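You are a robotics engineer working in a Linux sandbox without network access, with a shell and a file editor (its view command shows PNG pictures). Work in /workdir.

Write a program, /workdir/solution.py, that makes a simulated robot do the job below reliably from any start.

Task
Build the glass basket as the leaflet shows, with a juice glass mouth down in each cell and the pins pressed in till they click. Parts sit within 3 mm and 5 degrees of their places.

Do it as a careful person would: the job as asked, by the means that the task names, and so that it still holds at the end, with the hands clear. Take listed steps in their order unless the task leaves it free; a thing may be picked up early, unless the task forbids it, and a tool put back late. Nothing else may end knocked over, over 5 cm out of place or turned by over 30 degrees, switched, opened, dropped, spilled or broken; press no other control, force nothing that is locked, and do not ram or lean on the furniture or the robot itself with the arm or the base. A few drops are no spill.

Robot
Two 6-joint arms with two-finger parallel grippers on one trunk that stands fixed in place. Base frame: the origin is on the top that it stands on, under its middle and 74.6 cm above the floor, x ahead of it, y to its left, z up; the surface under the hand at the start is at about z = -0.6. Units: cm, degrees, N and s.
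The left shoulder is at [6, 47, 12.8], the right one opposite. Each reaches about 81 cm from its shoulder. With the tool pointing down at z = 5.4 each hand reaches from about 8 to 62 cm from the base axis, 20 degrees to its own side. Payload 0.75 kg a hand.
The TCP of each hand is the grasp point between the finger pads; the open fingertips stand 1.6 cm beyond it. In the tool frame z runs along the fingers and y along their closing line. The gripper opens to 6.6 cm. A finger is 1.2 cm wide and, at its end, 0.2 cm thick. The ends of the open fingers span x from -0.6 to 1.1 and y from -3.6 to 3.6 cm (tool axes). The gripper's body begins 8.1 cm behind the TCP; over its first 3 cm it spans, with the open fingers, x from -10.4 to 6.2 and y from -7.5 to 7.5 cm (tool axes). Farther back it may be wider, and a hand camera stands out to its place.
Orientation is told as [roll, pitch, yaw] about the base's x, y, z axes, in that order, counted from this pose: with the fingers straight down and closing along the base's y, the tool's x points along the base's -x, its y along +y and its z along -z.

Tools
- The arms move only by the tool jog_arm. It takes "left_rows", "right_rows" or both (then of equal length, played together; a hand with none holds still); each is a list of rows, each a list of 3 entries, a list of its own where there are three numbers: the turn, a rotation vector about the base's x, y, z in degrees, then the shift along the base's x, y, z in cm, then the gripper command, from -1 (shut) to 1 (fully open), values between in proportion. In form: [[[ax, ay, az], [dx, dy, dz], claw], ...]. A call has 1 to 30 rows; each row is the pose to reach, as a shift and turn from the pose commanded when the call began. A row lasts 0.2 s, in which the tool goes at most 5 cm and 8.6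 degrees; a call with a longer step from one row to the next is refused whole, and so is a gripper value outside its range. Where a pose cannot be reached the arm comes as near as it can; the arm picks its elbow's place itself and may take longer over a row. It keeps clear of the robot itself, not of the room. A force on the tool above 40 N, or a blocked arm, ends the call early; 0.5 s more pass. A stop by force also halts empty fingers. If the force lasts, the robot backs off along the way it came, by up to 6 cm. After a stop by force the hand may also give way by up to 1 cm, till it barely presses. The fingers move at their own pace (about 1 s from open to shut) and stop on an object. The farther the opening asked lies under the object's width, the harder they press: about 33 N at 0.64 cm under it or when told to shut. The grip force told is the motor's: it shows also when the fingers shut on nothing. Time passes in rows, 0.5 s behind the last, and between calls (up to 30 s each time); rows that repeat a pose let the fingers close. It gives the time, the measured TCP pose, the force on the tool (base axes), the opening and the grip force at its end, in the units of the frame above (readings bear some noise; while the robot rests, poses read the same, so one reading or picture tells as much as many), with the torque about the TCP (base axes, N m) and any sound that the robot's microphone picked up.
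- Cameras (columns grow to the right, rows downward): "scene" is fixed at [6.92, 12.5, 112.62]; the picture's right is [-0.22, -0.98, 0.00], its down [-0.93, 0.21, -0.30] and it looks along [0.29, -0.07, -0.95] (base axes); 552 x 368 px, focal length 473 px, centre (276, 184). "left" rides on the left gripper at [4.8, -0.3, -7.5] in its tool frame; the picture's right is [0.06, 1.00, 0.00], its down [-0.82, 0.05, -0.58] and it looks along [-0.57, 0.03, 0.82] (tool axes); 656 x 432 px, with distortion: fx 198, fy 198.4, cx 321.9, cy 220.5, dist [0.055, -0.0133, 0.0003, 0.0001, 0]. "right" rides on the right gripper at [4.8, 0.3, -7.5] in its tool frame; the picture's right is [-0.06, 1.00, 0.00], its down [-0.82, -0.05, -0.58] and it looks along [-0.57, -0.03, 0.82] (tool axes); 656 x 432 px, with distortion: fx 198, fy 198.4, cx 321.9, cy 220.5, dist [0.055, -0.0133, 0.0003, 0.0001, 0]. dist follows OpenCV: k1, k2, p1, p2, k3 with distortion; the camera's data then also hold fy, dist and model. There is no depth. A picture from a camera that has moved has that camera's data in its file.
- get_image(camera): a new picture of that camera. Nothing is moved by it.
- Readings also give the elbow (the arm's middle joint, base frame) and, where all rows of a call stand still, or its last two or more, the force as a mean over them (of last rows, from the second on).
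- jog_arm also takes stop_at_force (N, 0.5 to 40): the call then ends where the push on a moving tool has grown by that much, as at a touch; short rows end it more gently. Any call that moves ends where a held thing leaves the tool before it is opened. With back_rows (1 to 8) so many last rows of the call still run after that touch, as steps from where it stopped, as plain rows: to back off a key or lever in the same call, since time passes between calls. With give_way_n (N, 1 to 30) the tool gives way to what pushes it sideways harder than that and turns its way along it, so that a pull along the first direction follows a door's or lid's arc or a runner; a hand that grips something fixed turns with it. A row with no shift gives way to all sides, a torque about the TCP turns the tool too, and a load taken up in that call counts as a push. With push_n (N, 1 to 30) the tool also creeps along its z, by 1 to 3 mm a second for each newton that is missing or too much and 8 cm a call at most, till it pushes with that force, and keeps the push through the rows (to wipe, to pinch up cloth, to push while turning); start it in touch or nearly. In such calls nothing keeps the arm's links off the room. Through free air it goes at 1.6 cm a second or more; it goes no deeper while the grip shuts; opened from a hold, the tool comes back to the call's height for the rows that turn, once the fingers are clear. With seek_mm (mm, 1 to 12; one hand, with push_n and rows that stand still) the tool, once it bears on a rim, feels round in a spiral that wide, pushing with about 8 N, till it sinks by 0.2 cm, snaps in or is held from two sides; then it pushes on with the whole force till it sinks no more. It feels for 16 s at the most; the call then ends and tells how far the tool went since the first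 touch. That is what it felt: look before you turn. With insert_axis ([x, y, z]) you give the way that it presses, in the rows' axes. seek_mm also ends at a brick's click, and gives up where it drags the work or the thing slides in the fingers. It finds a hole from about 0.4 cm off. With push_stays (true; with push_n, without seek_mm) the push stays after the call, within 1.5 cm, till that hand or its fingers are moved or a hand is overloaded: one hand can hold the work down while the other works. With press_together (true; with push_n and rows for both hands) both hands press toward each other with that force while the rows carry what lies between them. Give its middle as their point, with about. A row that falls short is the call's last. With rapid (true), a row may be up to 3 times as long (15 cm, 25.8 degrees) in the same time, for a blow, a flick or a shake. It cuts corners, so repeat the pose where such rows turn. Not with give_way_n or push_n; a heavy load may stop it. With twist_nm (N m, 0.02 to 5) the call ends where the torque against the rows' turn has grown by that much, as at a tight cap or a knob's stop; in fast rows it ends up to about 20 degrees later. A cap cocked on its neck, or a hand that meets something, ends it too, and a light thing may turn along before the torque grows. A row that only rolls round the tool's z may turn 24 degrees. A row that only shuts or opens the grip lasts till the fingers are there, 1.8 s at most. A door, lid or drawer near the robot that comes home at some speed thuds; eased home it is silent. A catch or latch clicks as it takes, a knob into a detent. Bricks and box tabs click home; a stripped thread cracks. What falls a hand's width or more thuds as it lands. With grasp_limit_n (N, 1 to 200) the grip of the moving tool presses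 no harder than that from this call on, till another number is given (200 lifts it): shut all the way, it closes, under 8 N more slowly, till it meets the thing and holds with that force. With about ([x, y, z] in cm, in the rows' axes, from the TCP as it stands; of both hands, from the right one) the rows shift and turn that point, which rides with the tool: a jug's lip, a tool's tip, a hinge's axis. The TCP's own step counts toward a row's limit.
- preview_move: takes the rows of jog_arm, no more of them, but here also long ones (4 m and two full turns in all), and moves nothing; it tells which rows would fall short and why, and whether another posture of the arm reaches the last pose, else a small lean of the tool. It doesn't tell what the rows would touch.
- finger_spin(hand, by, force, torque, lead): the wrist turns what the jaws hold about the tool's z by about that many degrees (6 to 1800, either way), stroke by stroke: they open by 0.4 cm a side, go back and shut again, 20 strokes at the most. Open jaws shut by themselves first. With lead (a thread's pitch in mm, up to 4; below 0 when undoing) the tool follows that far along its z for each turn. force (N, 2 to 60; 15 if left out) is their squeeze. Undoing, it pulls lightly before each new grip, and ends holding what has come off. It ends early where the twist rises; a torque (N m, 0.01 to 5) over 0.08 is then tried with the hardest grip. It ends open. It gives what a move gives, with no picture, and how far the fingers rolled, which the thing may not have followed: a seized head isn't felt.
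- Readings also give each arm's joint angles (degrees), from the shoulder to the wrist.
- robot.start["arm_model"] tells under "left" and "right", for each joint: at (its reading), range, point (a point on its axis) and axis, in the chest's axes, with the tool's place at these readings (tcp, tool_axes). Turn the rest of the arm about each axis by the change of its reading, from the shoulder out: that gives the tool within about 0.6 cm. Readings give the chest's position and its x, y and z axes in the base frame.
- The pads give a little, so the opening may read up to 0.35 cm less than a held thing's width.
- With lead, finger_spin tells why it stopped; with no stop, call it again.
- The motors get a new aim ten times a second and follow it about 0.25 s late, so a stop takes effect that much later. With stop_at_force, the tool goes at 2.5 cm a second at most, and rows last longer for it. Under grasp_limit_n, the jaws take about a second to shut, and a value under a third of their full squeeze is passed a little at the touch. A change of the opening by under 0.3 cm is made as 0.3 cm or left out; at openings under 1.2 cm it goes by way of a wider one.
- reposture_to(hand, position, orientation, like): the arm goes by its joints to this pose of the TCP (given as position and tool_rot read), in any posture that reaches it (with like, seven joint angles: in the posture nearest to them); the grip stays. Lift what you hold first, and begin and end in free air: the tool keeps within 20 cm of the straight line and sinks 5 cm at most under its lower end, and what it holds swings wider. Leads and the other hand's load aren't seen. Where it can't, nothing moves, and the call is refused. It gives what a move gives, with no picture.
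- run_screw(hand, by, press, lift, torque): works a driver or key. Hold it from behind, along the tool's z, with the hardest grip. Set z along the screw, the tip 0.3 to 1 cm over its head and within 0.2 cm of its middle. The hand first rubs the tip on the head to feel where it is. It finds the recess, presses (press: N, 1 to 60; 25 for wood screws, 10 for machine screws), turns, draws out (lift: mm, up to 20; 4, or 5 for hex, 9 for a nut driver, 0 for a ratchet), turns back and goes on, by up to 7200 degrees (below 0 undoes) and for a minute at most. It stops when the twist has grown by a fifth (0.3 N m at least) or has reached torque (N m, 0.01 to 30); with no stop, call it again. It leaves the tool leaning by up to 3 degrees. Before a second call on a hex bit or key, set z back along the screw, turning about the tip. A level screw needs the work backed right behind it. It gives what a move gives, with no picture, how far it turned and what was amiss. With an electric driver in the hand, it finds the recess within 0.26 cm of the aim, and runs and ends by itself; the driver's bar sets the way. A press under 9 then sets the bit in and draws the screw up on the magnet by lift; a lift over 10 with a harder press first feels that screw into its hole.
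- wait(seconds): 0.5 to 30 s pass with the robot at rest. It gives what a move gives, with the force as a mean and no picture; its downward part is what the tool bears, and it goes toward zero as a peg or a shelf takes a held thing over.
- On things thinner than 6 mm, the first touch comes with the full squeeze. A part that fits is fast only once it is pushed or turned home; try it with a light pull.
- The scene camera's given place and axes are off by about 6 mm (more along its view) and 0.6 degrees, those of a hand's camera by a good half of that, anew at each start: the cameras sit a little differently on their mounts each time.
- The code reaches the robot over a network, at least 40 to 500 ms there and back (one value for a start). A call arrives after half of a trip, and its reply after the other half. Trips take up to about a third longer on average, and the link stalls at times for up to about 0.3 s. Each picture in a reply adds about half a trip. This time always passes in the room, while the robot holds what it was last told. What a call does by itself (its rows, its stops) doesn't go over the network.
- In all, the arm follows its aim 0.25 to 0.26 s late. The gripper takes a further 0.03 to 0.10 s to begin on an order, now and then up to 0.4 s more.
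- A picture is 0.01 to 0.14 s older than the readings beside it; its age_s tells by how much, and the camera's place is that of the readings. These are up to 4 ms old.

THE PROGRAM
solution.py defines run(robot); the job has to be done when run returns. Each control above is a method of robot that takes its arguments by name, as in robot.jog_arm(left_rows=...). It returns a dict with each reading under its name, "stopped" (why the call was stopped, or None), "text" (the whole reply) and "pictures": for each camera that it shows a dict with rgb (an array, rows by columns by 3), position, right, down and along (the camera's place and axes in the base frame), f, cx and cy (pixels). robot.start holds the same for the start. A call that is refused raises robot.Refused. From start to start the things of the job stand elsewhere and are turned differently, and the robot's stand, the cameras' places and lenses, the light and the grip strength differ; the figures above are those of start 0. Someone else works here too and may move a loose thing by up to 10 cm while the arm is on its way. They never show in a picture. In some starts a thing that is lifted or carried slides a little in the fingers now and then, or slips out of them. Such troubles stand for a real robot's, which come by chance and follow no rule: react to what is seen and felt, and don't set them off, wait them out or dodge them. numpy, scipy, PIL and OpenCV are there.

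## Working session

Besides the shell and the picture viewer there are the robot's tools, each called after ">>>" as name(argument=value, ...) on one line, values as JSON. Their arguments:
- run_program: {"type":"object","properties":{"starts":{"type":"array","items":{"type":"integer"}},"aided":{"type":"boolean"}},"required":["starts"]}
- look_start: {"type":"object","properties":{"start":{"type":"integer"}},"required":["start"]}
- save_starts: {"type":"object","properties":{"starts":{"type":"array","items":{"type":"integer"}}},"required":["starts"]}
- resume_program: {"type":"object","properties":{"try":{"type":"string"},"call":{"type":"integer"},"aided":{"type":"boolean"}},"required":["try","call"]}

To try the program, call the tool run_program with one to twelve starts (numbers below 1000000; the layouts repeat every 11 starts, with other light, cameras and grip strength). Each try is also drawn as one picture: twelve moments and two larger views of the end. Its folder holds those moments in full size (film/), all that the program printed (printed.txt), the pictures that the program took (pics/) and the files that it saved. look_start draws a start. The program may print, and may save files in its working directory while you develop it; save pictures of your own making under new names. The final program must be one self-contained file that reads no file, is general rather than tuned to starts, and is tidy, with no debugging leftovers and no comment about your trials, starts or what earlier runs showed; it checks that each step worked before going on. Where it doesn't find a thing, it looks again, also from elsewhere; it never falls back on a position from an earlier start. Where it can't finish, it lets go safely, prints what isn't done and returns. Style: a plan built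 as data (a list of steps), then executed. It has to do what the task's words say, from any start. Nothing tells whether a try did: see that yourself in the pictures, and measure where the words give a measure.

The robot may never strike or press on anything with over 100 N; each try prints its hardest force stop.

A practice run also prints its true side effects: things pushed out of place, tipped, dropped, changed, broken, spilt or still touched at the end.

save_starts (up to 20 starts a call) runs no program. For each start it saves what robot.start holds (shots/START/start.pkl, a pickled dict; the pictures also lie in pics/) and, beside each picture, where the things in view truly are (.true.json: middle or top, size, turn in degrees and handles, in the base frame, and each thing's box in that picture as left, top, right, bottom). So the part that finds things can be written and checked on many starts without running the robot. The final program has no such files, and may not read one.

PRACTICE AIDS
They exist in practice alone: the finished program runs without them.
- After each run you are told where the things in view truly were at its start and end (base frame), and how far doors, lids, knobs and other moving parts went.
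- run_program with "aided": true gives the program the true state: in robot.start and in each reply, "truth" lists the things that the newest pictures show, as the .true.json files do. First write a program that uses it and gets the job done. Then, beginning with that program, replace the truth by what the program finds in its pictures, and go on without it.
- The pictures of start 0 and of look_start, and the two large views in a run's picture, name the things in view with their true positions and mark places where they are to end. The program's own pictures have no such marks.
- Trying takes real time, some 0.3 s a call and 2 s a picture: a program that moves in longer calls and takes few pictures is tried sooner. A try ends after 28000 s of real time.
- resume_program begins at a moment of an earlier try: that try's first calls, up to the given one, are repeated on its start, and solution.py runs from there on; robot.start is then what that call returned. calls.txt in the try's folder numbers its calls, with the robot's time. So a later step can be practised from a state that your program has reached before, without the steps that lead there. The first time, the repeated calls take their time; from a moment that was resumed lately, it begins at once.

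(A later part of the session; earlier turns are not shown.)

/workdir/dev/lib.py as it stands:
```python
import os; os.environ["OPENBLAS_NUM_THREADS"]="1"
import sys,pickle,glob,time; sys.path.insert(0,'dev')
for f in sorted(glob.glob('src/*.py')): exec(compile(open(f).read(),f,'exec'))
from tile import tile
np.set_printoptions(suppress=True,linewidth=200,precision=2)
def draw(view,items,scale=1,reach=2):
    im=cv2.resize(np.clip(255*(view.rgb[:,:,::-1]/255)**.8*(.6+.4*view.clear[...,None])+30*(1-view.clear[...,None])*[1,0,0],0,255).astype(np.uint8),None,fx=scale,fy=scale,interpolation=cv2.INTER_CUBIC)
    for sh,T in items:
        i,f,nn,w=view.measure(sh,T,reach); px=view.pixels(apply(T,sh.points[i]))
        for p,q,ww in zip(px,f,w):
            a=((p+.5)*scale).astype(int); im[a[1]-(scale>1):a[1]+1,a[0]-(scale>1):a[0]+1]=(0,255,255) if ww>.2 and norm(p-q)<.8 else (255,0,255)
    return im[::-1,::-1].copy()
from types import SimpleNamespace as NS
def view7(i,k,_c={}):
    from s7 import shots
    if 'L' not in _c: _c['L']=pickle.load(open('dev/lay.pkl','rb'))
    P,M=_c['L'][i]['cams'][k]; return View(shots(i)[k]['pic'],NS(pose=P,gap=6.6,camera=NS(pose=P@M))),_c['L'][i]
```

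```bash
cd /workdir && cat src/e_*.py src/f_*.py src/g_*.py
```

```text
# ---------------------------------------------------------------- what is known, and how well

class Belief:
    """One Kalman filter over the errors of the arms, the cameras and the things' poses."""

    def __init__(self):
        self.mean, self.covariance, self.pose = np.zeros(0), np.zeros((0, 0)), np.eye(4)

    def claim(self, count):
        self.mean, self.covariance = np.pad(self.mean, (0, count)), np.pad(self.covariance, (0, count))
        return slice(len(self.mean) - count, len(self.mean))

    def loosen(self, part, spread, keep=1.0):
        spread = np.diag(spread) if np.ndim(spread) == 1 else spread
        self.mean[part] *= keep
        self.covariance[part] *= keep
        self.covariance[:, part] *= keep
        self.covariance[part, part] += spread @ spread.T

    def sensitivity(self, _point):
        return np.zeros((6, len(self.mean)))

    def doubt(self, sensitivity):
        return sensitivity @ self.covariance @ sensitivity.T + 1e-6 * np.eye(6)

    def learn(self, sensitivity, fit):
        before = self.doubt(sensitivity)
        gain = self.covariance @ sensitivity.T @ np.linalg.inv(before)
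        self.mean += gain @ fit.step
        self.covariance -= gain @ (before - np.linalg.inv(np.linalg.inv(before) + fit.information)) @ gain.T
        self.covariance = (self.covariance + self.covariance.T) / 2


def twists(frame, point):
    """How a point shifts and turns with small shifts and turns in a frame's own axes."""
    axes = frame[:3, :3]
    return np.block([[axes, np.radians(np.cross(axes.T, point - frame[:3, 3])).T], [np.zeros((3, 3)), axes]])


class Body:
    """Something whose pose on its base is known only roughly."""

    def __init__(self, belief, base, local, spread):
        self.belief, self.part = belief, belief.claim(6)
        self.settle(base, local, spread)

    def settle(self, base, local, spread):
        self.base, self.rest = base, local
        self.belief.loosen(self.part, spread, keep=0)

    def put(self, base, frame, spread):
        self.settle(base, inv(base.pose) @ frame, spread)

    def loosen(self, spread, about=None):
        """It may have shifted and turned by so much, in its own axes or another frame's."""
        about = np.eye(4) if about is None else inv(self.pose) @ about
        self.belief.loosen(self.part, twists(about, np.zeros(3)) * spread)

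    @property
    def local(self):
        return self.rest @ moved(np.eye(4), self.belief.mean[self.part])

    @property
    def pose(self):
        return self.base.pose @ self.local

    def sensitivity(self, point):
        result = self.base.sensitivity(point)
        result[:, self.part] = twists(pose(self.pose[:3, 3], self.base.pose @ self.rest), point)
        return result


# ---------------------------------------------------------------- arms

UPPER_ARM, FOREARM, HAND, ELBOW_BEND = 30.59, 30.0, 20.0, 11.3
JOINT_PLAY = np.array([0.14, 0.8, 0.42, 0.16, 0.2, 0.15])
JOINT_SAG = np.array([0, 0.5, 0, 0, 0.8, 0])
PLAY_AT_REACH = np.array([0, 0.22, 0, 0, 0, 0])
SAG_AT_REACH = np.array([0, 0.37, 0.25, 0, 0, 0])
JOINT_DOUBT = (1.0, 0.8, 0.8, 1.0, 2.5, 3.5, 0.4, 0.4, 0.4, 0.4)
TOOL_DOUBT = (0.08, 0.08, 0.1, 0.4, 0.4, 0)
WOBBLE = np.array([0.08, 0.08, 0.08, 0.2, 0.2, 0.2])
MOUNT_DOUBT = (0.25, 0.25, 0.7, 0.35, 0.35, 0.35)
FULL_GAP = 6.6
FINGERTIPS = pose((0.38, 0, 1.6))
JOINT_LOW = {"left": (-170, -18, 29, -155, 15, -170),  # this elbow has a wall behind it
             "right": (-170, -36, 29, -155, 15, -170)}
JOINT_HIGH = np.array([170, 69, 160, 155, 123, 170])
JOINT_EASE = np.array([10, 10, 22, 40, 15, 50])


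class Arm:
    """An arm's kinematics, with the errors by which its readings are off."""

    def __init__(self, belief, shoulder, lowest):
        self.belief, self.shoulder, self.lowest, self.part = belief, shoulder, lowest, belief.claim(len(JOINT_DOUBT))
        belief.loosen(self.part, JOINT_DOUBT)

    def links(self, joints):
        """The frames behind the six joints."""
        waist = pose(self.shoulder, rot(joints[0] * EZ))
        upper = waist @ pose(axes=rot((joints[1] + ELBOW_BEND) * EY))
        elbow = upper @ pose(UPPER_ARM * EZ, rot((joints[2] - ELBOW_BEND) * EY))
        fore = elbow @ pose(FOREARM * EZ, rot(joints[3] * EZ))
        wrist = fore @ pose(axes=rot(joints[4] * EY))
        return waist, upper, elbow, fore, wrist, wrist @ pose(HAND * EZ, rot(joints[5] * EZ))

    def forward(self, joints):
        return self.links(joints)[-1]

    def inverse(self, tool, longest=UPPER_ARM + FOREARM - 0.005):
        wrist = apply(tool, -HAND * EZ) - self.shoulder
        span = np.clip(norm(wrist), 5, longest)
        rise = math.degrees(math.atan2(norm(wrist[:2]), wrist[2]))
        upper, fore = (rise + sign * math.degrees(math.acos((a * a + span * span - b * b) / (2 * a * span)))
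                       for sign, a, b in ((-1, UPPER_ARM, FOREARM), (1, FOREARM, UPPER_ARM)))
        rest = (rot(bearing(wrist) * EZ) @ rot(fore * EY)).T @ tool[:3, :3]
        return np.array([bearing(wrist), upper - ELBOW_BEND, fore - upper + ELBOW_BEND,
                         bearing(rest[:, 2]), lean(rest), bearing(rest[2] * (-1, 1, 0))])

    def strain(self, tool):
        """Nothing for an easy posture, up to 1 for each joint near its limit, and much beyond it."""
        joints = self.inverse(tool)
        spare = np.minimum(joints - self.lowest, JOINT_HIGH - joints) / JOINT_EASE
        return (np.maximum(1 - spare, 0) ** 2 + 100 * np.maximum(-spare, 0)).sum()

    def errors(self, reading, point):
        """How a point on the tool moves with each joint's offset, and with its sag under gravity."""
        links = np.array(self.links(self.inverse(reading)))
        axes, origins = links[range(6), :3, (2, 1, 1, 2, 1, 2)], links[:, :3, 3]
        offsets = np.c_[np.radians(np.cross(axes, point - origins)), axes].T
        loads = np.cross(axes, reading[:3, 3] - origins)[1:5, 2] / (50, 30, HAND, HAND)
        return np.c_[offsets, offsets[:, 1:5] * loads]

    def command(self, joints, sense):
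        """The pose to ask for, ahead of these angles by the joints' sag and the play that friction gives them."""
        stretch = (norm((self.links(joints)[4][:3, 3] - self.shoulder)[:2]) - 45) / 15
        return self.forward(joints + sense * (JOINT_PLAY + max(stretch, -0.5) * PLAY_AT_REACH) - stretch * SAG_AT_REACH)

    def corrected(self, reading):
        return moved(reading, self.errors(reading, reading[:3, 3]) @ self.belief.mean[self.part])

    def take(self, reading):
        self.reading, self.joints, self.slopes = reading, self.inverse(reading), self.errors(reading, reading[:3, 3])

    @property
    def pose(self):
        return moved(self.reading, self.slopes @ self.belief.mean[self.part])

    def sensitivity(self, point):
        result = self.belief.sensitivity(point)
        result[:, self.part] = self.errors(self.reading, point)
        return result


class Trouble(Exception):
    """A step did not go as it should."""


class Hand(Body):
    """A gripper and its camera. Its poses are true ones, not the arm's readings."""

    def __init__(self, robot, belief, views, side):
        start, picture = robot.start, robot.start["pictures"][side]
        self.robot, self.views, self.side = robot, views, side
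        self.arm = Arm(belief, np.add(start["chest position"], start["arm_model"][side]["point"][1]), JOINT_LOW[side])
        self.arm.take(self.reading_in(start))
        self.wobble = Body(belief, self.arm, np.eye(4), WOBBLE)
        super().__init__(belief, self.wobble, np.eye(4), TOOL_DOUBT)
        mount = pose(picture["position"], np.array([picture[key] for key in ("right", "down", "along")]).T)
        self.camera = Body(belief, self, inv(self.arm.reading) @ mount, MOUNT_DOUBT)
        self.gap, self.opening = start[side + "_finger_gap"], FULL_GAP
        self.aimed, self.sense, self.bias, self.load = self.arm.joints, np.zeros(6), -JOINT_SAG, None
        unsagged = tool_axes(5 * np.round(np.divide(start[side + "_tool_rot"], 5)))
        self.command = pose(apply(self.arm.reading, -HAND * EZ), unsagged) @ pose(HAND * EZ)

    def reading_in(self, reply):
        return pose(reply[self.side + "_position"], tool_axes(reply[self.side + "_tool_rot"]))

    def take(self, reply):
        reading = self.reading_in(reply)
        keep = math.exp(-norm(gap_to(reading, self.arm.reading) / (20, 20, 20, 50, 50, 50)))
        self.belief.loosen(self.wobble.part, WOBBLE * math.sqrt(1 - keep ** 2), keep)
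        self.arm.take(reading)
        self.gap = reply[self.side + "_finger_gap"]
        self.views.clear()

    def look(self):
        if self.side not in self.views:
            self.views[self.side] = View(self.robot.get_image(camera=self.side)["pictures"][self.side], self)
        return self.views[self.side]

    def joints_for(self, goal):
        reading = goal
        for _ in range(3):
            reading = goal @ inv(self.wobble.local @ self.local) @ inv(self.arm.corrected(reading)) @ reading
        return self.arm.inverse(reading)

    def solid(self, tool, gap):
        """The gripper at a pose, with the forearm behind it."""
        return Shape().add(gripper_shape(round(gap, 1)), tool).add(FOREARM_SHAPE, self.arm.links(self.arm.inverse(tool))[3])

    def send(self, commands):
        """Play the commanded poses as rows."""
        for first in range(0, len(commands), 30):
            batch, claw = commands[first:first + 30], float(2 * self.opening / FULL_GAP - 1)
            ways = np.round([gap_to(command, self.command) for command in batch], 4).tolist()
            reply = self.robot.jog_arm(**{self.side + "_rows": [[way[3:], way[:3], claw] for way in ways]})
            self.take(reply)
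            hitch = reply["stopped"] or next((key for key in reply if "out of reach" in key), None)
            self.command = self.arm.reading if hitch else batch[-1]
            if hitch:
                raise Trouble(hitch)
        return reply

    def play(self, path, free=True):
        """Run through joint angles. In free air, most of what the arm ends off is made up for from then on."""
        commands, last = [self.command], self.arm.joints if free else self.aimed
        for joints in path:
            step, last = joints - last, joints
            self.sense = self.sense + np.minimum(np.abs(step) / 0.15, 1) ** 2 * (np.sign(step) - self.sense)
            start, way = commands[-1], gap_to(self.arm.command(joints + self.bias, self.sense), commands[-1])
            count = math.ceil(max(norm(way[:3]) / 4.9, norm(way[3:]) / 8.4, 1e-3))
            commands += [moved(start, way * (k + 1) / count) for k in range(count)]
        reply = self.send(commands[1:])
        self.aimed, self.bias = last, np.clip(self.bias + 0.7 * free * (last - self.arm.joints), -4, 4)
        return reply

    def swing(self, corners):
        """Go from one set of joint angles to the next, easing in and out."""
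        path = []
        for start, end in pairwise([self.arm.joints] + corners):
            way = gap_to(self.arm.forward(end), self.arm.forward(start))
            count = 1 + math.ceil(max(norm(way[:3]) / 2.8, norm(way[3:]) / 5.2))
            path += [start + (end - start) * (1 - math.cos(math.pi * (k + 1) / count)) / 2 for k in range(count)]
        self.play(path + path[-1:])

    def slide(self, goal, pace=0.8, free=True):
        """Go in a straight line, by pace cm a row."""
        start, way = self.pose, gap_to(goal, self.pose)
        count = math.ceil(max(norm(way[:3]) / pace, norm(way[3:]) / 4, 1))
        path = [self.joints_for(moved(start, way * (k + 1) / count)) for k in range(count)]
        return self.play(path + path[-1:], free)

    def trim(self, goal, within=0.12, point=FINGERTIPS):
        """Bring a point of the tool over its goal; its height matters less."""
        for _ in range(4):
            if norm(gap_to(goal @ point, self.pose @ point) / (1, 1, 2.5, 10, 10, 10)) < within:
                break
            self.slide(goal)

    def grip(self, opening):
        self.opening = np.clip(opening, 0, FULL_GAP)
        self.send([self.command] * 3)


# ---------------------------------------------------------------- the things on the table

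Kind = namedtuple("Kind", "name shape height turns grips", defaults=((0,), ()))
Grip = namedtuple("Grip", "tool width spare cost skew", defaults=(0,))
ROUND, EITHER_WAY = tuple(range(0, 360, 15)), (0, 180)
SEATED = (0.05, 0.05, 0.02, 0.5, 0.5, 0.5)
NUDGED = (0.25, 0.25, 0.01, 0.02, 0.02, 0.8)
ANYWHERE = (5, 5, 0.03, 0.05, 0.05, 15)
STANDING = (0.5, 0.5, 0.25, 0.3, 0.3, 0.01)
SLIPPED = (0.25, 0.03, 0.25, 1.2, 3, 0.7)
OFFERED = (0.6, 0.6, 0.6, 2, 2, 0)
SURE = 0.6
WIDE_REACHES, CLOSE_REACHES = (12, 8, 6, 4, 4, 3, 2, 2), (6, 4, 3, 2, 2)


def pinch(point, heading, tilt, beyond=0.0):
    """The tool's pose with a point between the fingers and their tips so far beyond it."""
    return pose(point, aim(heading, tilt)) @ inv(FINGERTIPS) @ pose(beyond * EZ)


def overturned(height):
    return pose(-height * EZ, rot(180 * EX))


def divider_grips(offsets):
    return [Grip(pinch((0, -offset, -2.6 + 0.07 * (offset + abs(skew))), 90, tilt), DIVIDER_THICKNESS, 1.2,
                 (offset / 7) ** 2 + ((tilt - 20) / 35) ** 2 + (skew / 7) ** 2, skew)
            for offset, tilt, skew in product(offsets, (10, 20, 30, 38, 46), (0, 4, -4, 8, -8, 12, -12))]


GLASS_GRIPS = [Grip(pinch(-1.6 * EZ, 0, tilt, 0.9), 2 * GLASS_BASE + 0.2, 2, ((tilt - 15) / 35) ** 2)
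               for tilt in (0, 10, 20, 28, 35, 42)]
MOUTH_GRIPS = [Grip(overturned(GLASS_HEIGHT) @ pinch(-1.2 * EZ, 0, tilt, 1.2), 2 * GLASS_MOUTH, 2, (tilt / 20) ** 2)
               for tilt in (-10, 0, 10, 20)]
FRAME_GRIPS = [Grip(pinch((0, INNER[1] + WALL / 2, -2.6), heading, tilt), WALL, 1.6, ((tilt - 10) / 35) ** 2)
               for heading, tilt in product((0, 180), (0, 10, 20))]
PIN_GRIPS = [Grip(pinch(-PIN_HEAD / 2 * EZ, 0, tilt, 0.8), 2 * HEAD_RADIUS, 1.5, ((tilt - 25) / 35) ** 2)
             for tilt in (15, 25, 35, 45, 53, 60, 67)]
PRESS_GRIPS = [Grip(pinch(0 * EZ, 0, tilt, -0.008 * tilt), 0, 0, (tilt / 15) ** 2) for tilt in (0, 8, 16, 24)]
TAG_GRIPS = [Grip(pinch(-1.1 * EZ, 0, tilt, 0.8), 2 * TAG_HALF, 1.6, ((tilt - 15) / 35) ** 2)
             for tilt in (5, 15, 25, 35)]

BASKET = Kind("basket", basket_shape(), BASKET_HEIGHT)
RACK = Kind("rack", rack_shape(), 0)
LEAFLET = Kind("leaflet", leaflet_shape(), 0)
FRAME = Kind("frame", frame_shape(), FRAME_HEIGHT + TAB_LENGTH, EITHER_WAY, FRAME_GRIPS)
LONG_DIVIDER = Kind("long divider", divider_shape("blue", INNER[1] - 0.1, GROOVE[1]), DIVIDER_HEIGHT,
                    EITHER_WAY, divider_grips((0, 1.2, 5.6)))
SHORT_DIVIDER = Kind("short divider", Shape().add(divider_shape("yellow", INNER[0] - 0.1, GROOVE[0]), overturned(DIVIDER_HEIGHT)),
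                     DIVIDER_HEIGHT, EITHER_WAY, divider_grips((-0.6, 4.7, 7.0)))
GLASS = Kind("glass", glass_shape(), GLASS_HEIGHT, ROUND, GLASS_GRIPS)
PIN = Kind("pin", pin_shape(), PIN_HEIGHT, ROUND, PIN_GRIPS)
TAG = Kind("tag", slab_shape("orange", TAG_HALF, TAG_HEIGHT, TAG_THICKNESS, 0.3), TAG_HEIGHT, (0,), TAG_GRIPS)
HELD_EDGE_ON = (LONG_DIVIDER.name, SHORT_DIVIDER.name, FRAME.name)
LANDMARKS = (BASKET.name, RACK.name, FRAME.name)

IN_RACK = ([(kind, pose((k * RACK_PITCH, 0, RACK_FLOOR + DIVIDER_HEIGHT)))
            for k, kind in enumerate((LONG_DIVIDER, LONG_DIVIDER, SHORT_DIVIDER, SHORT_DIVIDER))]
           + [(PIN, pose(PIN_BLOCK * (1, 1, 0) + (a * PIN_PITCH / 2, b * PIN_PITCH / 2, RACK_FLOOR + PIN_HEIGHT)))
              for a, b in product((-1, 1), repeat=2)]
           + [(TAG, pose(TAG_STAND + TAG_HEIGHT * EZ))])


def clearance(points, blocks):
    """The least distance from the points to the blocks; below zero inside one."""
    halves = 1 / norm(blocks[:, :3, :3])
    middle = points.mean(0)
    near = ((np.abs(blocks[:, :3, :3] @ middle + blocks[:, :3, 3]) - 1) * halves).max(1) < norm(points - middle).max() + 3
    blocks, halves = blocks[near], halves[near]
    inside = (points @ blocks[:, :3, :3].reshape(-1, 3).T).reshape(len(points), len(blocks), 3) + blocks[:, :3, 3]
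    beyond = (np.abs(inside) - 1) * halves
    return np.maximum(np.maximum(beyond[..., 0], beyond[..., 1]), beyond[..., 2]).min(initial=3)


class Thing(Body):
    def __init__(self, belief, kind, base, local, spread):
        super().__init__(belief, base, local, spread)
        self.kind, self.built_in = kind, False

    @property
    def root(self):
        return self.base.root if isinstance(self.base, Thing) else self

    @property
    def foot(self):
        return self.pose @ pose(-self.kind.height * EZ)


class Scene:
    """The hands and all the things found so far."""

    def __init__(self, robot):
        self.belief, self.things, views = Belief(), [], {}
        self.left, self.right = self.hands = [Hand(robot, self.belief, views, side) for side in ("left", "right")]
        self.table = Body(self.belief, self.belief, pose(-0.6 * EZ), (0, 0, 1, 0.1, 0.1, 0))

    def other(self, hand):
        return self.left if hand is self.right else self.right

    def all(self, kind):
        return [thing for thing in self.things if thing.kind is kind]

    def loose(self, kind):
        return [thing for thing in self.all(kind) if not thing.built_in]

    def the(self, kind):
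        return self.all(kind)[0]

    def add(self, kind, base, local, spread):
        self.things.append(Thing(self.belief, kind, base, local, spread))
        return self.things[-1]

    def surroundings(self, hand, *left_out):
        """The blocks of all that a hand can hit, or that can hide something from it."""
        shape = Shape()
        if hand:
            other = self.other(hand)
            shape.add(other.solid(other.pose, other.gap), edges=False)
        shape.block((-8, -6, 0), (6.5, 6, 15))
        shape.block((-50, -90, -20), (90, 90, self.table.pose[2, 3] - 0.1))
        for thing in self.things:
            if thing not in left_out:
                shape.add(thing.kind.shape, thing.pose, edges=False)
        return shape

    def model(self, hand, thing, frame=None):
        """A thing's shape with what stands in it, amid its surroundings."""
        back = inv(thing.pose if frame is None else frame)
        shape = Shape().add(thing.kind.shape).add(self.surroundings(hand, thing), back, edges=False)
        if thing.kind is RACK:
            for part in self.things:
                if part.base is thing:
                    shape.add(part.kind.shape, part.local)
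        return shape

    def sensitivity(self, hand, thing):
        point = thing.pose[:3, 3]
        result = thing.sensitivity(point) - hand.camera.sensitivity(point)
        if thing.kind.name not in LANDMARKS or thing.base is not self.table:
            result[:, :thing.part.start] = result[:, thing.part.stop:] = 0
        return result

    def sight(self, hand, thing, least=0.42, tries=8):
        """Refine a thing's pose from a hand's picture. Tells whether it is there."""
        view, shape, prior = hand.look(), self.model(hand, thing), thing.pose
        sensitivity = self.sensitivity(hand, thing)
        doubt = self.belief.doubt(sensitivity)
        best = view.fit(shape, prior, doubt, np.zeros(6), CLOSE_REACHES)
        for k, step in enumerate(np.random.default_rng(0).multivariate_normal(np.zeros(6), 2 * doubt, tries)):
            if best.score < 0.68:
                best = max(best, view.fit(shape, prior, doubt, step * (k > 0), WIDE_REACHES), key=lambda fit: fit.score)
        if best.score < least or best.count < 20:
            return False
        self.belief.learn(sensitivity, best)
        return True

    def seek(self, hand, thing, least=0.55):
        """Search a hand's picture for a thing that has kept its level. Tells whether it is found."""
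        view, before = hand.look(), thing.pose
        sensitivity = self.sensitivity(hand, thing)
        doubt = self.belief.doubt(sensitivity) + np.diag(ANYWHERE) ** 2
        guesses = [moved(before, np.r_[0, 0, 0, yaw * EZ]) for yaw in range(-32, 33, 4)]
        fits = [(view.fit(self.model(hand, thing, guess), guess, doubt, np.zeros(6), WIDE_REACHES), guess)
                for guess in view.search(self.model(hand, thing), guesses, 12, 10)]
        best, guess = max(fits, key=lambda entry: entry[0].score * min(1, entry[0].count / 60))
        if view.fit(self.model(hand, thing), before, doubt, np.zeros(6), CLOSE_REACHES).score > best.score - 0.08:
            if self.sight(hand, thing, least):
                return True
        if best.score < least or best.count < 30:
            return False
        thing.put(thing.base, guess, ANYWHERE)
        self.belief.learn(self.sensitivity(hand, thing), best)
        return True

    def calibrate(self, hand):
        """Find how the camera sits on its mount, from the fingertips in its picture."""
        view, tool, shape = hand.look(), hand.pose, fingertips_shape(hand.gap)
        view.clear[:] = 1
        sensitivity = hand.sensitivity(tool[:3, 3]) - hand.camera.sensitivity(tool[:3, 3])
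        best = max((view.fit(shape, tool, self.belief.doubt(sensitivity), np.r_[depth * hand.camera.pose[:3, 2], 0, 0, 0],
                             (16,) + WIDE_REACHES) for depth in (-1.4, -0.7, 0, 0.7, 1.4)), key=lambda fit: fit.score)
        hand.views.clear()
        if best.score > 0.65:
            self.belief.learn(sensitivity, best)
        return best.score > 0.65
```

```bash
cd /workdir && cat src/h_*.py; cat dev/trace.py dev/show.py
```

```text
# ---------------------------------------------------------------- getting about

Way = namedtuple("Way", "cost hand part grip tool", defaults=(None,) * 4)
IMPOSSIBLE = 60
LOOKOUTS = {"left": ((12, 17, 22), -97), "right": ((-17, -16, 24), 72)}


def room(hand, tool, gap, blocks, loaded=False):
    points = hand.solid(tool, gap).points
    if loaded and hand.load:
        shape = hand.load.kind.shape
        own = shape.points[~np.isin(shape.kinds, REPEATING)]
        points = np.vstack([points, apply(tool @ hand.load.local, own[::1 + len(own) // 150])])
    return clearance(points, blocks)


def travel(scene, hand, goal):
    """Take a hand and its load to a pose, rising as far as it takes to pass over things."""
    arm, blocks = hand.arm, scene.surroundings(hand, hand.load).blocks
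    ends = [arm.inverse(hand.pose), arm.inverse(goal)]

    def risk(start, end):
        way = gap_to(arm.forward(end), arm.forward(start))
        length = norm(way[:3]) + norm(way[3:]) / 6
        path = np.linspace(start, end, 2 + int(length / 2))
        rooms = np.array([room(hand, arm.forward(joints), hand.gap, blocks, True) for joints in path])
        return length * (0.05 + np.mean(np.maximum(2 - rooms, 0) ** 3) + 0.05 * arm.strain(arm.forward(end)))

    lifts = [[arm.inverse(raised(tool, height), 58.5) if height else end for height in (0, 4, 8, 13)]
             for tool, end in zip((hand.pose, goal), ends)]
    risks = [[risk(end, lift) for lift in own] for own, end in zip(lifts, ends)]
    first, last = min(product(range(4), repeat=2), key=lambda pair: risks[0][pair[0]] + risks[1][pair[1]]
                      + risk(lifts[0][pair[0]], lifts[1][pair[1]]))
    corners = [arm.forward(own[k]) for own, k in zip(lifts, (first, last)) if k]
    hand.swing([hand.joints_for(tool) for tool in corners + [goal]])


def look_at(scene, hand, point, distance, tilt, turned=0):
    """Take a hand to where it sees a point free of its fingers, about as asked."""
    heading = 0.75 * bearing(point - hand.arm.shoulder) + turned
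    blocks = scene.surroundings(hand, hand.load).blocks
    sight_line = pose(apply(hand.camera.local, 0 * EZ) + distance * unit((-0.1, 0, 1)))

    def option(turn, lift):
        tool = pose(point, aim(heading + turn, tilt + lift)) @ inv(sight_line)
        crowding = max(0, 3 - room(hand, tool, hand.gap, blocks, True))
        return (turn / 60) ** 2 + (lift / 20) ** 2 + hand.arm.strain(tool) + 5 * crowding, tool

    options = [option(*pair) for pair in product(range(-60, 61, 15), range(-24, 33, 8))]
    take_up(scene, hand, min(options, key=lambda entry: entry[0])[1])


def take_up(scene, hand, goal):
    """Go to about a pose, to look from there."""
    if norm(gap_to(goal, hand.pose) / (2.5, 2.5, 2.5, 8, 8, 8)) > 1:
        travel(scene, hand, goal)
    if hand.load is None and hand.opening < FULL_GAP:
        hand.grip(FULL_GAP)


def stand_by(scene, hand):
    """Park a hand on its own side, where it sees the basket across a corner."""
    offset, heading = LOOKOUTS[hand.side]
    place = np.clip(scene.the(BASKET).pose[:3, 3] + offset, (13, -25, 0), (47, 32, 40))
    take_up(scene, hand, pose(place, aim(heading, 37)))


def best_turn(hand, kind, frame, grip, gap, rise, blocks):
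    """The cost and the tool's pose for the easiest of a part's like-looking turns."""
    options = []
    for yaw in kind.turns:
        tool = frame @ flat(0, 0, 0, yaw) @ grip
        options.append((sum(hand.arm.strain(raised(tool, height)) for height in (0, rise)) / 2, tool))
    best = (math.inf, None)
    for cost, tool in sorted(options, key=lambda entry: entry[0]):
        if cost < min(best[0], 12):
            cost += (hand.arm.inverse(tool)[5] / 200) ** 2 + 15 * max(0, 0.6 - room(hand, tool, gap, blocks)) ** 2
            best = min(best, (cost, tool), key=lambda entry: entry[0])
    return best


def skewed(grip):
    """The tool's pose for picking: it may lean across a plate, which comes in line as it lifts."""
    return moved(grip.tool, np.r_[0, 0, 0, grip.skew * EY], apply(grip.tool, 0.9 * EZ))


def choose(scene, hands, parts, grips, frame, rise):
    """The easiest way to bring one of the parts to a pose: which part, by which hand and grip."""
    kind, best = parts[0].kind, Way(IMPOSSIBLE)
    blocks = [scene.surroundings(None, part).blocks for part in parts]
    for hand, grip in product(hands, grips):
        cost = grip.cost + best_turn(hand, kind, frame, grip.tool, grip.width + 0.7, rise, blocks[0])[0]
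        for part, own in zip(parts, blocks):
            if cost < best.cost:
                out, tool = best_turn(hand, kind, part.pose, skewed(grip), min(FULL_GAP, grip.width + grip.spare), 3.4, own)
                best = min(best, Way(cost + out, hand, part, grip, tool), key=lambda way: way.cost)
    if best.hand is None:
        raise Trouble(f"no hand can bring a {kind.name} to its place")
    return best._replace(tool=inv(best.part.pose) @ best.tool)


# ======================================================== development tracing
import pickle, traceback, sys, time
np.set_printoptions(suppress=True, linewidth=250, precision=2)
_T = dict(n=0, t=0, depth=0); _MOVES = []; _FITS = []; _LOG = open('log.txt', 'w')
def _fmt(x): return '[' + ' '.join(f'{v:.2f}'.rstrip('0').rstrip('.').replace('0.', '.') if abs(v) < 1 else f'{v:.3g}' for v in x) + ']' if isinstance(x, (np.ndarray, list)) and not isinstance(x[0], str) else x
def _log(*a): _print(_T['n'], *[_fmt(x) for x in a], file=_LOG, flush=True)
class _Robot:
    def __init__(s, r): s.r, s.start, s.Refused = r, r.start, r.Refused
    def __getattr__(s, name):
        def call(**k):
            _T['n'] += 1; r = getattr(s.r, name)(**k); _T['t'] = r.get('t', _T['t'])
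            if name != 'get_image': _T['reply'] = r; 'click' in r['text'] and _log('!! CLICK', [l for l in r['text'].split(chr(10)) if 'click' in l])
            extra = {a: b for a, b in r.items() if a not in s.start and 'mean' not in a and a != 'taken' and 'allow' not in a}
            if extra or r.get('stopped'): _log('!!', r.get('stopped') or str(extra)[:200])
            return r
        return call
def _wrap(owner, name, after=None, before=None):
    old = globals()[name] if owner is None else getattr(owner, name)
    def new(*a, **k):
        st = before(*a, **k) if before else None
        _T['depth'] += 1
        try: r = old(*a, **k)
        finally: _T['depth'] -= 1
        if after: after(r, st, *a, **k)
        return r
    globals().__setitem__(name, new) if owner is None else setattr(owner, name, new)
_wrap(View, '__init__', lambda r, st, v, p, h: v.__dict__.update(n=_T['n']))
_wrap(View, 'fit', lambda r, st, v, *a: _T.setdefault('fits', []).append(r))
def _seen(word):
    def before(sc, h, th, *a, **k): h.look(); _T.update(fits=[], pre=dict(prior=th.pose, cam0=h.camera.pose, tool0=h.pose, doubt=sc.belief.doubt(sc.sensitivity(h, th)), blocks=sc.surroundings(h, th).blocks.astype(np.float32))); return th.pose
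    def after(r, st, sc, h, th, *a, **k):
        b = max(_T['fits'], key=lambda f: f.score, default=None)
        if b is None: return _log(word, h.side, th.kind.name, r, 'no fits')
        _log(word, h.side, f'pic{h.look().n}', th.kind.name, r, f'{b.score:.2f} n{b.count} x{len(_T["fits"])}', gap_to(b.pose, st), 'at', th.pose[:3, 3])
        _FITS.append(dict(n=h.look().n, side=h.side, kind=th.kind.name, ok=r, score=b.score, pose=th.pose if r else b.pose, tool=h.pose, camera=h.camera.pose, gap=h.gap, all=[(t.kind.name, t.pose) for t in sc.things if t is not th], **_T['pre']))
    _wrap(Scene, word, after, before)
_seen('sight'); _seen('seek')
_wrap(Scene, 'calibrate', lambda r, st, sc, h: _log('calibrate', h.side, r, sc.belief.mean[h.camera.part]))
_wrap(Scene, '__init__', lambda r, st, sc, *a: _T.update(scene=sc))
_wrap(Hand, 'play', lambda r, st, h, path, free=True, **k: _MOVES.append(dict(n=_T['n'], side=h.side, q0=st[0], slack=st[1], path=np.array(path), q=h.arm.joints, free=free, load=h.load is not None, C=h.command, sense=h.sense)), lambda h, *a, **k: (h.arm.joints, h.sense))
_wrap(Hand, 'slide', lambda r, st, h, goal, *a, **k: _log('slide', h.side, goal[:3, 3], 'off', gap_to(h.pose, goal), 'F', r[h.side + '_ft_force'], 'gap', h.gap))
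_wrap(Hand, 'grip', lambda r, st, h, o, **k: _log('grip', h.side, round(o, 2), h.gap, _T['reply'][h.side + '_finger_force'], 'moved', gap_to(h.pose, st)), lambda h, *a, **k: h.pose)
_wrap(None, 'travel', lambda r, st, sc, h, goal, *a, **k: _log('travel', h.side, goal[:3, 3], 'off', gap_to(h.pose, goal), 'q', h.arm.joints.round()))
_wrap(None, 'choose', lambda w, st, *a: _log('== choose', w.part.kind.name, f'{w.cost:.1f}', w.hand.side, 'tip', (w.grip.tool @ FINGERTIPS)[:3, 3], 'tilt', round(180 - lean(w.grip.tool)), 'skew', w.grip.skew, 'from', w.part.pose[:3, 3]))
_wrap(None, 'riding', lambda r, st, p, f: _log('-- riding', p.kind.name, round(r, 2), gap_to(p.pose, f)))
_wrap(None, 'spot_glasses', lambda r, st, sc, h, *a: _log('spot', f'pic{h.look().n}', *[f'{"du"[int(g.pose[2, 2] < 0)]}{g.pose[:2, 3].round(1)}' for g in sc.loose(GLASS)]))
Trouble.__init__ = lambda s, m='': (_log('?? TROUBLE', m), _T.update(tr=_T.get('tr', 0) + 1, last=f"{_T['n']} {m}"), Exception.__init__(s, m))[2]
_print = print
def print(*a): _log('>>', *a)
_run = run
def run(robot):
    t = time.process_time()
    try: _run(_Robot(robot))
    except Exception: _print(traceback.format_exc()[-400:]); _log(traceback.format_exc())
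    sc = _T['scene']; _log('cal', *[sc.belief.mean[h.arm.part] for h in sc.hands], 'table', sc.table.pose[2, 3], 'cpu', time.process_time() - t)
    _print('built', sum(t.built_in for t in sc.things), 'troubles', _T.get('tr', 0), _T.get('last', '')[:90])
    pickle.dump(dict(moves=_MOVES, fits=_FITS), open('trace.pkl', 'wb'))
"""show.py RUN cols scale pic pic[:x0,y0,x1,y1] ... : pictures with the fitted models"""
from lib import *
import json
KINDS={k.name:k for k in list(globals().values()) if isinstance(k,Kind)}
def loadpic(d,n):
    k=[int(l.split()[0]) for l in open(d+'/calls.txt') if 'get_image' in l].index(n)
    f=sorted((f for f in glob.glob(f'{d}/pics/*.png') if '/000_' not in f),key=lambda f:int(os.path.basename(f).split('_')[0]))[k]; j=json.load(open(f[:-4]+'.json')); j['rgb']=cv2.imread(f)[:,:,::-1].copy(); return j
def viewof(d,e): return View(loadpic(d,e['n']),NS(pose=e['tool'],gap=e['gap'],camera=NS(pose=e['camera'])))
def modelof(e):
    sh=Shape().add(KINDS[e['kind']].shape)
    if 'blocks' in e: return sh.add(NS(blocks=e['blocks']),inv(e['prior']),edges=False)
    for k,P in e['all']: sh.add(KINDS[k].shape,inv(e['pose'])@P,edges=False)
    return sh
def rundir(r): return sorted(glob.glob(f'runs/{r}') or glob.glob(f'runs/{r}*'))[-1]
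if __name__=='__main__':
    if os.path.exists('v/a.png'): os.remove('v/a.png')
    d=rundir(sys.argv[1]); F=pickle.load(open(d+'/trace.pkl','rb'))['fits']; sc=int(sys.argv[3]); ims=[]
    for a in sys.argv[4:]:
        raw=a[0]=='r'; a=a.lstrip('r'); n=int(a.split(':')[0]); E=[e for e in F if e['n']==n]
        if E and not raw:
            v=viewof(d,E[-1]); im=draw(v,[(modelof(e),E[-1]['camera']@inv(e['camera'])@e['pose']) for e in E],sc)
        else: im=cv2.resize((255*(loadpic(d,n)['rgb'][::-1,::-1,::-1]/255)**.8).astype(np.uint8),None,fx=sc,fy=sc,interpolation=cv2.INTER_CUBIC)
        if ':' in a: x0,y0,x1,y1=[int(x)*sc for x in a.split(':')[1].split(',')]; im=im[y0:y1,x0:x1].copy()
        cv2.putText(im,str(n),(3,18),0,.6,(0,0,255),2); ims.append(im)
    tile(ims,int(sys.argv[2]),'v/a.png')
```

```bash
cd /workdir && cat src/i_*.py
```

```text
# ---------------------------------------------------------------- finding things

DETOURS = ((0, 0, 0), (0, 0, 35), (6, 6, -30), (-6, -6, 0), (6, -6, 20), (-6, 6, -20))
OVERVIEWS = {"frame": (0 * EZ, 5), "leaflet": (-8 * EY, 25), "basket": (0 * EZ, 20), "rack": ((4, -6, 3), 35)}


def find(scene, hand, thing):
    """Look for a big thing round where it is expected, from several sides if need be."""
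    focus, tilt = OVERVIEWS[thing.kind.name]
    for x, y, turn in DETOURS:
        look_at(scene, hand, apply(thing.pose, focus) + (x, y, 0), 32, tilt, turn)
        if scene.seek(hand, thing):
            return
    raise Trouble(f"the {thing.kind.name} is not to be seen")


def survey(scene):
    """Find the big things. Seeing them from several postures also shows how each arm's readings are off."""
    left, right = scene.hands
    for hand in scene.hands:
        scene.calibrate(hand)
    frame = scene.add(FRAME, scene.table, flat(33, 35, FRAME.height), ANYWHERE)
    leaflet = scene.add(LEAFLET, scene.table, flat(52, 36, 0), ANYWHERE)
    basket = scene.add(BASKET, scene.table, flat(32, 2, BASKET_HEIGHT), ANYWHERE)
    rack = scene.add(RACK, scene.table, flat(50, 2, 0), ANYWHERE)
    for kind, local in IN_RACK:
        scene.add(kind, rack, local, SEATED)
    for thing in (frame, leaflet, basket, rack):
        find(scene, left, thing)
    for hand in scene.hands:
        stand_by(scene, hand)
        if not scene.sight(hand, basket, SURE, 30):
            find(scene, hand, basket)
    look_at(scene, right, apply(rack.pose, (4, -10, 3)), 30, 35, -15)
    if not scene.sight(right, rack, SURE):
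        find(scene, right, rack)


def refresh(scene, thing, hand, watcher=None):
    """Bring a big thing up to date. Whether it has been moved shows best to a hand that watches from afar."""
    root = thing.root
    root.loosen(NUDGED)
    if watcher and not (scene.sight(watcher, root, SURE) or scene.seek(watcher, root, 0.4)):
        raise Trouble(f"the {root.kind.name} is not to be seen")
    if not scene.sight(hand, root) and not watcher:
        raise Trouble(f"the {root.kind.name} is not where it was")
    if thing is not root:
        scene.sight(hand, thing, 0.3)


def stand_up(scene, glass):
    """Take a loose glass to be upright and about where it was seen."""
    axes = glass.local[:3, :3].round()
    glass.settle(scene.table, pose(glass.local[:3, 3], axes), STANDING)


def spot_glasses(scene, hand, middle):
    """Add the glasses that stand round a point, either way up, and are not known yet."""
    view, level = hand.look(), flat(*middle[:2], scene.table.pose[2, 3] + TRAY_FLOOR + GLASS_HEIGHT)
    fits = [view.fit(GLASS.shape, guess, np.diag(STANDING) ** 2, np.zeros(6), CLOSE_REACHES)
            for stand in (level, level @ overturned(GLASS_HEIGHT)) for guess in view.search(GLASS.shape, [stand], 18, 20)]
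    for fit in sorted(fits, key=lambda fit: -fit.score):
        free = all(norm((fit.pose - glass.pose)[:2, 3]) > 4.4 for glass in scene.all(GLASS))
        if free and fit.score > 0.5 and fit.count > 45 and len(scene.all(GLASS)) < len(CELLS):
            scene.add(GLASS, scene.table, inv(scene.table.pose) @ fit.pose, STANDING)


def find_glasses(scene):
    hand = scene.right
    middle = np.mean([glass.pose[:3, 3] for glass in scene.loose(GLASS)] + [(31, -27, 0)], 0) * (1, 1, 0) + 6 * EZ
    for x, y, turn in DETOURS:
        look_at(scene, hand, middle + (x, y, 0), 31, 0, turn - 10)
        for glass in scene.loose(GLASS):
            stand_up(scene, glass)
            if (x, y, turn) == DETOURS[0] and not scene.sight(hand, glass, 0.5):
                scene.things.remove(glass)
        if len(scene.all(GLASS)) < len(CELLS):
            spot_glasses(scene, hand, middle + (x, y, 0))
        if len(scene.all(GLASS)) == len(CELLS):
            break


# ---------------------------------------------------------------- handling

HANDOVER = pose((42, 3, 26), rot(-90 * EX))
NUDGES = ((0, 0), (0, 0), (0.15, 0), (-0.15, 0), (0, 0.15), (0, -0.15))


def reach_for(scene, step, way, up=EZ):
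    """Close in on a part, look again from near by, and shut the fingers on it."""
    hand, part, grip = way.hand, way.part, way.grip
    top = max(apply(part.pose, [0 * EZ, -part.kind.height * EZ]) @ up)
    depth = top - (part.pose @ way.tool @ FINGERTIPS)[:3, 3] @ up
    travel(scene, hand, raised(part.pose @ way.tool, depth + 2.5, up))
    if part.base in scene.things:
        refresh(scene, part.base, hand)
    part.loosen(OFFERED if part.base in scene.hands else step.loose, part.foot)
    if part.kind is GLASS and part.base is scene.table:
        stand_up(scene, part)
    if not scene.sight(hand, part, 0.4):
        raise Trouble(f"the {part.kind.name} is not where it was")
    goal = part.pose @ way.tool
    hand.grip(grip.width + grip.spare)
    hand.trim(raised(goal, depth + 0.8, up), 0.2)
    hand.slide(goal)
    hand.trim(goal)
    hand.grip(0)
    if abs(hand.gap - grip.width + 0.1) > 0.45:
        raise Trouble(f"the fingers missed the {part.kind.name}")
    part.origin = part.base, part.local
    off = gap_to(inv(hand.pose) @ goal, np.eye(4)) * (1, 0, 1, 0, 1, 0)
    part.settle(hand, moved(np.eye(4), off) @ inv(way.tool @ inv(skewed(grip)) @ grip.tool), np.zeros(6))
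    hand.load = part


def let_go(hand, back, up=EZ):
    hand.load = None
    hand.grip(hand.gap + 0.9)
    hand.slide(raised(hand.pose, back, up))
    hand.grip(FULL_GAP)


def fetch(scene, step, place):
    """Pick up the part that is easiest to bring to a place. Glasses that stand mouth up go first."""
    if step.kind is GLASS:
        find_glasses(scene)
    parts = scene.loose(step.kind)
    upturned = [part for part in parts if part.pose[2, 2] < 0]
    if upturned:
        way = choose(scene, [scene.right], upturned, MOUTH_GRIPS, HANDOVER, 0)
    elif parts:
        way = choose(scene, scene.hands, parts, step.kind.grips, raised(scene.the(step.base).pose @ place, step.drop),
                     step.stops[0] - step.drop)
    else:
        raise Trouble(f"no {step.kind.name} is to be seen")
    stand_by(scene, scene.other(way.hand))
    lift = step.stops[0] if way.part.base is scene.the(step.base) else step.lift
    reach_for(scene, step, way)
    way.hand.slide(raised(way.hand.pose, lift))
    return way.hand


def hand_over(scene, step, place):
    """Pass a glass held by its mouth to the other hand, which takes it by its base."""
    giver, taker, glass = scene.right, scene.left, scene.right.load
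    travel(scene, giver, best_turn(giver, GLASS, HANDOVER, inv(glass.local), giver.gap, 0, scene.surroundings(None, glass).blocks)[1])
    check_load(scene, giver)
    up = HANDOVER[:3, 2]
    reach_for(scene, step, choose(scene, [taker], [glass], GLASS.grips, scene.the(BASKET).pose @ place, step.stops[0]), up)
    let_go(giver, 4, -up)
    stand_by(scene, giver)
    return taker


def inspect(scene, part, hand, *watchers):
    """Look at a part at a hand's fingertips. What that hand sees only edge on tells it nothing."""
    eyes = watchers if part.kind.name in HELD_EDGE_ON else watchers + (hand,)
    return any([scene.sight(eye, part) for eye in eyes])


def check_load(scene, hand, *watchers):
    part = hand.load
    part.loosen(SLIPPED, hand.pose @ pose(0.8 * EZ))
    if not inspect(scene, part, hand, *watchers):
        print(f"the {part.kind.name} is not in the fingers as it was")


def riding(part, frame):
    """By how much a part's highest-riding point is above where that pose would have it."""
    return (apply(part.pose, part.kind.shape.points) - apply(frame, part.kind.shape.points))[:, 2].max()


def set_in(scene, step, hand, place):
    """Lower the held part into its place by stages, watched by both hands; start over where it catches."""
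    part, base, other = hand.load, scene.the(step.base), scene.other(hand)
    hover, entry, *stages = step.stops
    blocks = scene.surroundings(None, part).blocks
    tool = best_turn(hand, part.kind, raised(base.pose @ place, step.drop), inv(part.local), hand.gap + 0.7,
                     hover - step.drop, blocks)[1]
    place = inv(base.pose) @ raised(tool, -step.drop) @ part.local
    while stages[-1] < step.drop and room(hand, raised(tool, stages[-1] - step.drop), hand.gap + 0.7, blocks) < 0.45:
        stages[-1] += 0.5

    def goal(height):
        return base.pose @ pose((*nudge, height)) @ place @ inv(part.local)

    def watch():
        refresh(scene, base, hand, other)
        check_load(scene, hand, other)

    def lower(top, bottom):
        for height in np.linspace(top, bottom - 0.25, 2 + int((top - bottom) / 0.9))[1:]:
            hand.slide(goal(height), 0.45, free=False)
            if gap_to(hand.pose, goal(height))[2] > 0.8:
                break
        watch()
        return riding(part, raised(base.pose @ place, bottom)) < min(0.9, entry / 3)

    nudge = NUDGES[0]
    travel(scene, hand, goal(hover))
    for nudge in NUDGES[:3]:
        watch()
        hand.trim(goal(entry + 0.6), 0.3, inv(hand.pose) @ part.foot)
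        watch()
        hand.trim(goal(entry), 0.1, inv(hand.pose) @ part.foot)
        if all(lower(*heights) for heights in pairwise([entry] + stages)):
            break
        hand.slide(raised(hand.pose, goal(hover)[2, 3] - hand.pose[2, 3]))
    else:
        raise Trouble(f"the {part.kind.name} does not go into its place")
    part.settle(base, place, (0.12, 0.12, 0.3 + 0.3 * stages[-1], 1.5, 1.5, 0.5))
    let_go(hand, 5)
    refresh(scene, base, hand, other)
    inspect(scene, part, hand, other)
    print(part.kind.name, gap_to(part.local, place).round(2))
    part.built_in = True
    if part.kind is FRAME:
        part.put(scene.table, part.pose, NUDGED)
        base.put(part, base.pose, SEATED)


def build_in(scene, step, place):
    hand = next((hand for hand in scene.hands if hand.load), None) or fetch(scene, step, place)
    if hand.load.local[2, 2] > 0:
        hand = hand_over(scene, step, place)
    set_in(scene, step, hand, place)


def press_home(scene, step, place):
    """Press a pin down with the shut fingers."""
    base = scene.the(step.base)
    pin = min(scene.all(PIN), key=lambda pin: norm((pin.pose - base.pose @ place)[:3, 3]))
    way = choose(scene, scene.hands, [pin], PRESS_GRIPS, base.pose @ place, 3)
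    hand, other = way.hand, scene.other(way.hand)
    stand_by(scene, other)
    travel(scene, hand, raised(pin.pose @ way.tool, 4))
    refresh(scene, base, hand, other)
    pin.loosen(step.loose)
    inspect(scene, pin, hand, other)
    print("before", gap_to(pin.local, place).round(2))
    goal = pin.pose @ way.tool
    hand.grip(0)
    hand.trim(raised(goal, 0.8))
    for depth in np.arange(0, 5, 0.5):
        reply = hand.slide(raised(goal, -depth), 0.25, free=False)
        if norm(reply[hand.side + "_ft_force"]) > 30 or "click" in reply["text"]:
            break
    hand.slide(raised(goal, 4))
    hand.grip(FULL_GAP)
    refresh(scene, base, hand, other)
    pin.settle(base, place, step.loose)
    inspect(scene, pin, hand, other)
    print("after", gap_to(pin.local, place).round(2))


def recover(scene):
    for hand in scene.hands:
        if hand.load and hand.gap < 0.15:
            hand.load.settle(*hand.load.origin, SEATED)
            hand.load = None
        if hand.load is None and hand.opening < FULL_GAP:
            let_go(hand, 5)
        if hand.load is None:
            stand_by(scene, hand)


# ---------------------------------------------------------------- the plan

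Step = namedtuple("Step", "action kind base places loose lift stops drop", defaults=(0, (), 0))
DIVIDER_TOP = FLOOR + DIVIDER_HEIGHT
CELLS = [pose(2 * GROOVE * (a, b, 0) + (FLOOR + GLASS_HEIGHT) * EZ) for b, a in product((1, 0, -1), repeat=2)]
POSTS = [pose(POST * (a, b, 0) + PIN_HEAD * EZ) for b, a in product((1, -1), repeat=2)]
IN_CLIPS = (0.08, 0.2, 0.03, 0.1, 2.5, 0.4)
PLAN = [
    Step(build_in, LONG_DIVIDER, BASKET, [flat(x, 0, DIVIDER_TOP) for x in (GROOVE[0], -GROOVE[0])], IN_CLIPS, 3.4, (8.5, 6.4, 4, 0), 2),
    Step(build_in, SHORT_DIVIDER, BASKET, [flat(0, y, DIVIDER_TOP, 90) for y in (GROOVE[1], -GROOVE[1])], IN_CLIPS, 3.4, (8.5, 6.4, 4, 0), 2),
    Step(build_in, GLASS, BASKET, CELLS, STANDING, 3, (11, 6.6, 3.8, 0)),
    Step(build_in, FRAME, BASKET, [pose(FRAME_HEIGHT * EZ)], NUDGED, 3, (6, 1.5, 0)),
    Step(build_in, PIN, FRAME, POSTS, (0.08, 0.08, 0.08, 1.2, 1.2, 0), 4.2, (8, 6, 2.5), 3),
    Step(press_home, PIN, FRAME, POSTS, (0.05, 0.05, 0.6, 0.5, 0.5, 0)),
    Step(build_in, TAG, BASKET, [pose(POCKET + TAG_HEIGHT * EZ)], (0.1, 0.25, 0.05, 0.3, 2, 1), 3, (5, 2.8, 0)),
]


def run(robot):
    scene = Scene(robot)
    survey(scene)
    for step in PLAN:
        for place in step.places:
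            for _ in range(2):
                try:
                    step.action(scene, step, place)
                    break
                except Trouble:
                    recover(scene)
            else:
                return
    for hand in scene.hands:
        stand_by(scene, hand)
```

```bash
cd /workdir && grep -E '>>|\?\?|choose|!!' runs/013_start8/log.txt | cut -c1-200; tail -2 runs/013_start8/log.txt; tail -1 runs/013_start8/calls.txt | cut -c1-100; ls runs/013_start8
```

```text
16 == choose long divider 0.2 left tip [0 0 -2.6] tilt 20 skew 0 from [49 8.57 5.58]
52 >> long divider [.09 -.13 -.03 .05 -1.2 -.04]
52 == choose long divider 0.2 left tip [0 0 -2.6] tilt 20 skew 0 from [52 8.95 5.57]
85 >> long divider [.11 -.1 -.17 .02 -.52 .02]
85 == choose short divider 0.5 left tip [0 .6 -2.64] tilt 30 skew 0 from [55 9.41 5.56]
115 >> short divider [-.07 -0 .08 2.01 -.18 -.31]
115 == choose short divider 0.6 left tip [0 .6 -2.64] tilt 30 skew 0 from [58 9.79 5.59]
146 >> short divider [-.06 0 .08 .75 -.26 -.09]
148 == choose glass 0.0 right tip [0 0 -6.6] tilt 180 skew 0 from [25.4 -16.6 .06]
160 == choose glass 0.0 left tip [.16 0 -2.49] tilt 10 skew 0 from [42.2 3.15 24.8]
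200 >> glass [-.28 .02 .11 -.42 2.17 -.07]
202 == choose glass 0.0 right tip [0 0 -6.6] tilt 180 skew 0 from [25.8 -25.2 .27]
215 == choose glass 0.0 left tip [.16 0 -2.49] tilt 10 skew 0 from [42.4 3.26 24.8]
251 >> glass [-.12 .09 .14 1.81 -2.13 -0]
253 == choose glass 0.0 right tip [0 0 -6.6] tilt 180 skew 0 from [26 -33.5 .16]
265 == choose glass 0.0 left tip [.16 0 -2.49] tilt 10 skew 0 from [42 3.39 24.5]
303 >> glass [.04 .03 -.08 -.13 .58 .09]
305 == choose glass 0.2 right tip [.42 0 -2.39] tilt 28 skew 0 from [42.4 -16 8.6]
341 >> glass [-.15 .15 -.72 -.04 -.03 -.01]
343 == choose glass 0.0 right tip [.31 0 -2.45] tilt 20 skew 0 from [42.6 -24.5 8.87]
379 >> glass [-.06 -.02 .21 -.17 2.32 -.01]
381 == choose glass 0.1 right tip [.31 0 -2.45] tilt 20 skew 0 from [33.9 -16.4 9.02]
415 >> glass [-.04 .06 -.16 .1 2.18 -.02]
417 == choose glass 0.0 right tip [.16 0 -2.49] tilt 10 skew 0 from [34.4 -33.2 9.39]
451 >> glass [.12 -.09 -.2 -1.59 2.7 -.02]
453 == choose glass 0.0 right tip [.16 0 -2.49] tilt 10 skew 0 from [42.8 -32.9 8.75]
487 >> glass [-.04 -.41 .12 -.18 -.25 -.03]
489 == choose glass 0.0 right tip [.16 0 -2.49] tilt 10 skew 0 from [34.1 -24.8 9.22]
522 >> glass [.03 -.04 .04 -.52 1.03 0]
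522 == choose frame 1.9 left tip [0 11.6 -2.6] tilt 20 skew 0 from [31.5 39.9 4.01]
543 ?? TROUBLE the basket is not to be seen
562 >> frame [0 0 0 0 0 0]
562 == choose pin 0.0 right tip [.34 0 -1.39] tilt 25 skew 0 from [54 -11 6.71]
590 >> pin [-.02 -.01 2.79 -.63 -.26 -.03]
590 == choose pin 0.0 right tip [.34 0 -1.39] tilt 25 skew 0 from [53.1 -6.19 6.69]
617 >> pin [.02 .04 2.83 -.81 .55 -.05]
617 == choose pin 0.2 right tip [.46 0 -1.32] tilt 35 skew 0 from [58.1 -5.45 6.69]
648 >> pin [-.03 .14 2.77 -.85 -1.06 -.04]
648 == choose pin 1.1 right tip [.64 0 -1.14] tilt 53 skew 0 from [58.9 -10.4 6.68]
690 >> pin [-.08 -.18 3.3 -.91 .83 -.03]
690 == choose pin 0.0 right tip [0 0 0] tilt 0 skew 0 from [18.2 -6.96 14.4]
693 >> before [.04 .1 2.76 .3 -.97 -135]
703 !! {'heard': 'snap'}
709 >> after [.01 .03 .13 .05 -.12 0]
709 == choose pin 0.2 right tip [0 0 0] tilt 0 skew 0 from [39.3 -6.55 14.4]
712 >> before [.05 .08 2.85 -1.61 -1.22 -165]
726 !! {'heard': 'snap'}
730 >> after [.01 .03 .31 .11 -.08 0]
730 == choose pin 0.0 left tip [0 0 0] tilt 0 skew 0 from [17.6 17 14.4]
734 >> before [-.06 .09 2.82 .34 -2.75 -135]
746 !! {'heard': 'snap'}
752 >> after [.03 -0 .17 -.37 -.09 0]
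752 == choose pin 0.0 left tip [0 0 0] tilt 0 skew 0 from [38.9 17.9 14.8]
755 >> before [-.07 -.19 3.44 -1.48 -.66 -120]
767 !! {'heard': 'snap'}
771 >> after [.03 .03 .16 -.1 -.01 0]
771 == choose tag 0.2 right tip [.21 0 -1.87] tilt 15 skew 0 from [56.4 -17 5.3]
798 >> tag [-.12 -.01 .13 .29 .83 .04]
799 travel right [13 -10.8 30.2] off [-.09 .13 .16 -.52 .35 .3] q [83 -20 104 -10 61 10]
799 cal [-.26 .13 .03 2.02 .6 -1.31 -.09 .1 -0 .08] [-.73 .14 -.11 3.1 -.65 1.72 -.07 .17 0 .06] table -0.7825279392546971 cpu 421.36896587
799 1466.6 s jog_arm
calls.txt
film
film.png
log.txt
pics
printed.txt
solution.py
trace.pkl
```

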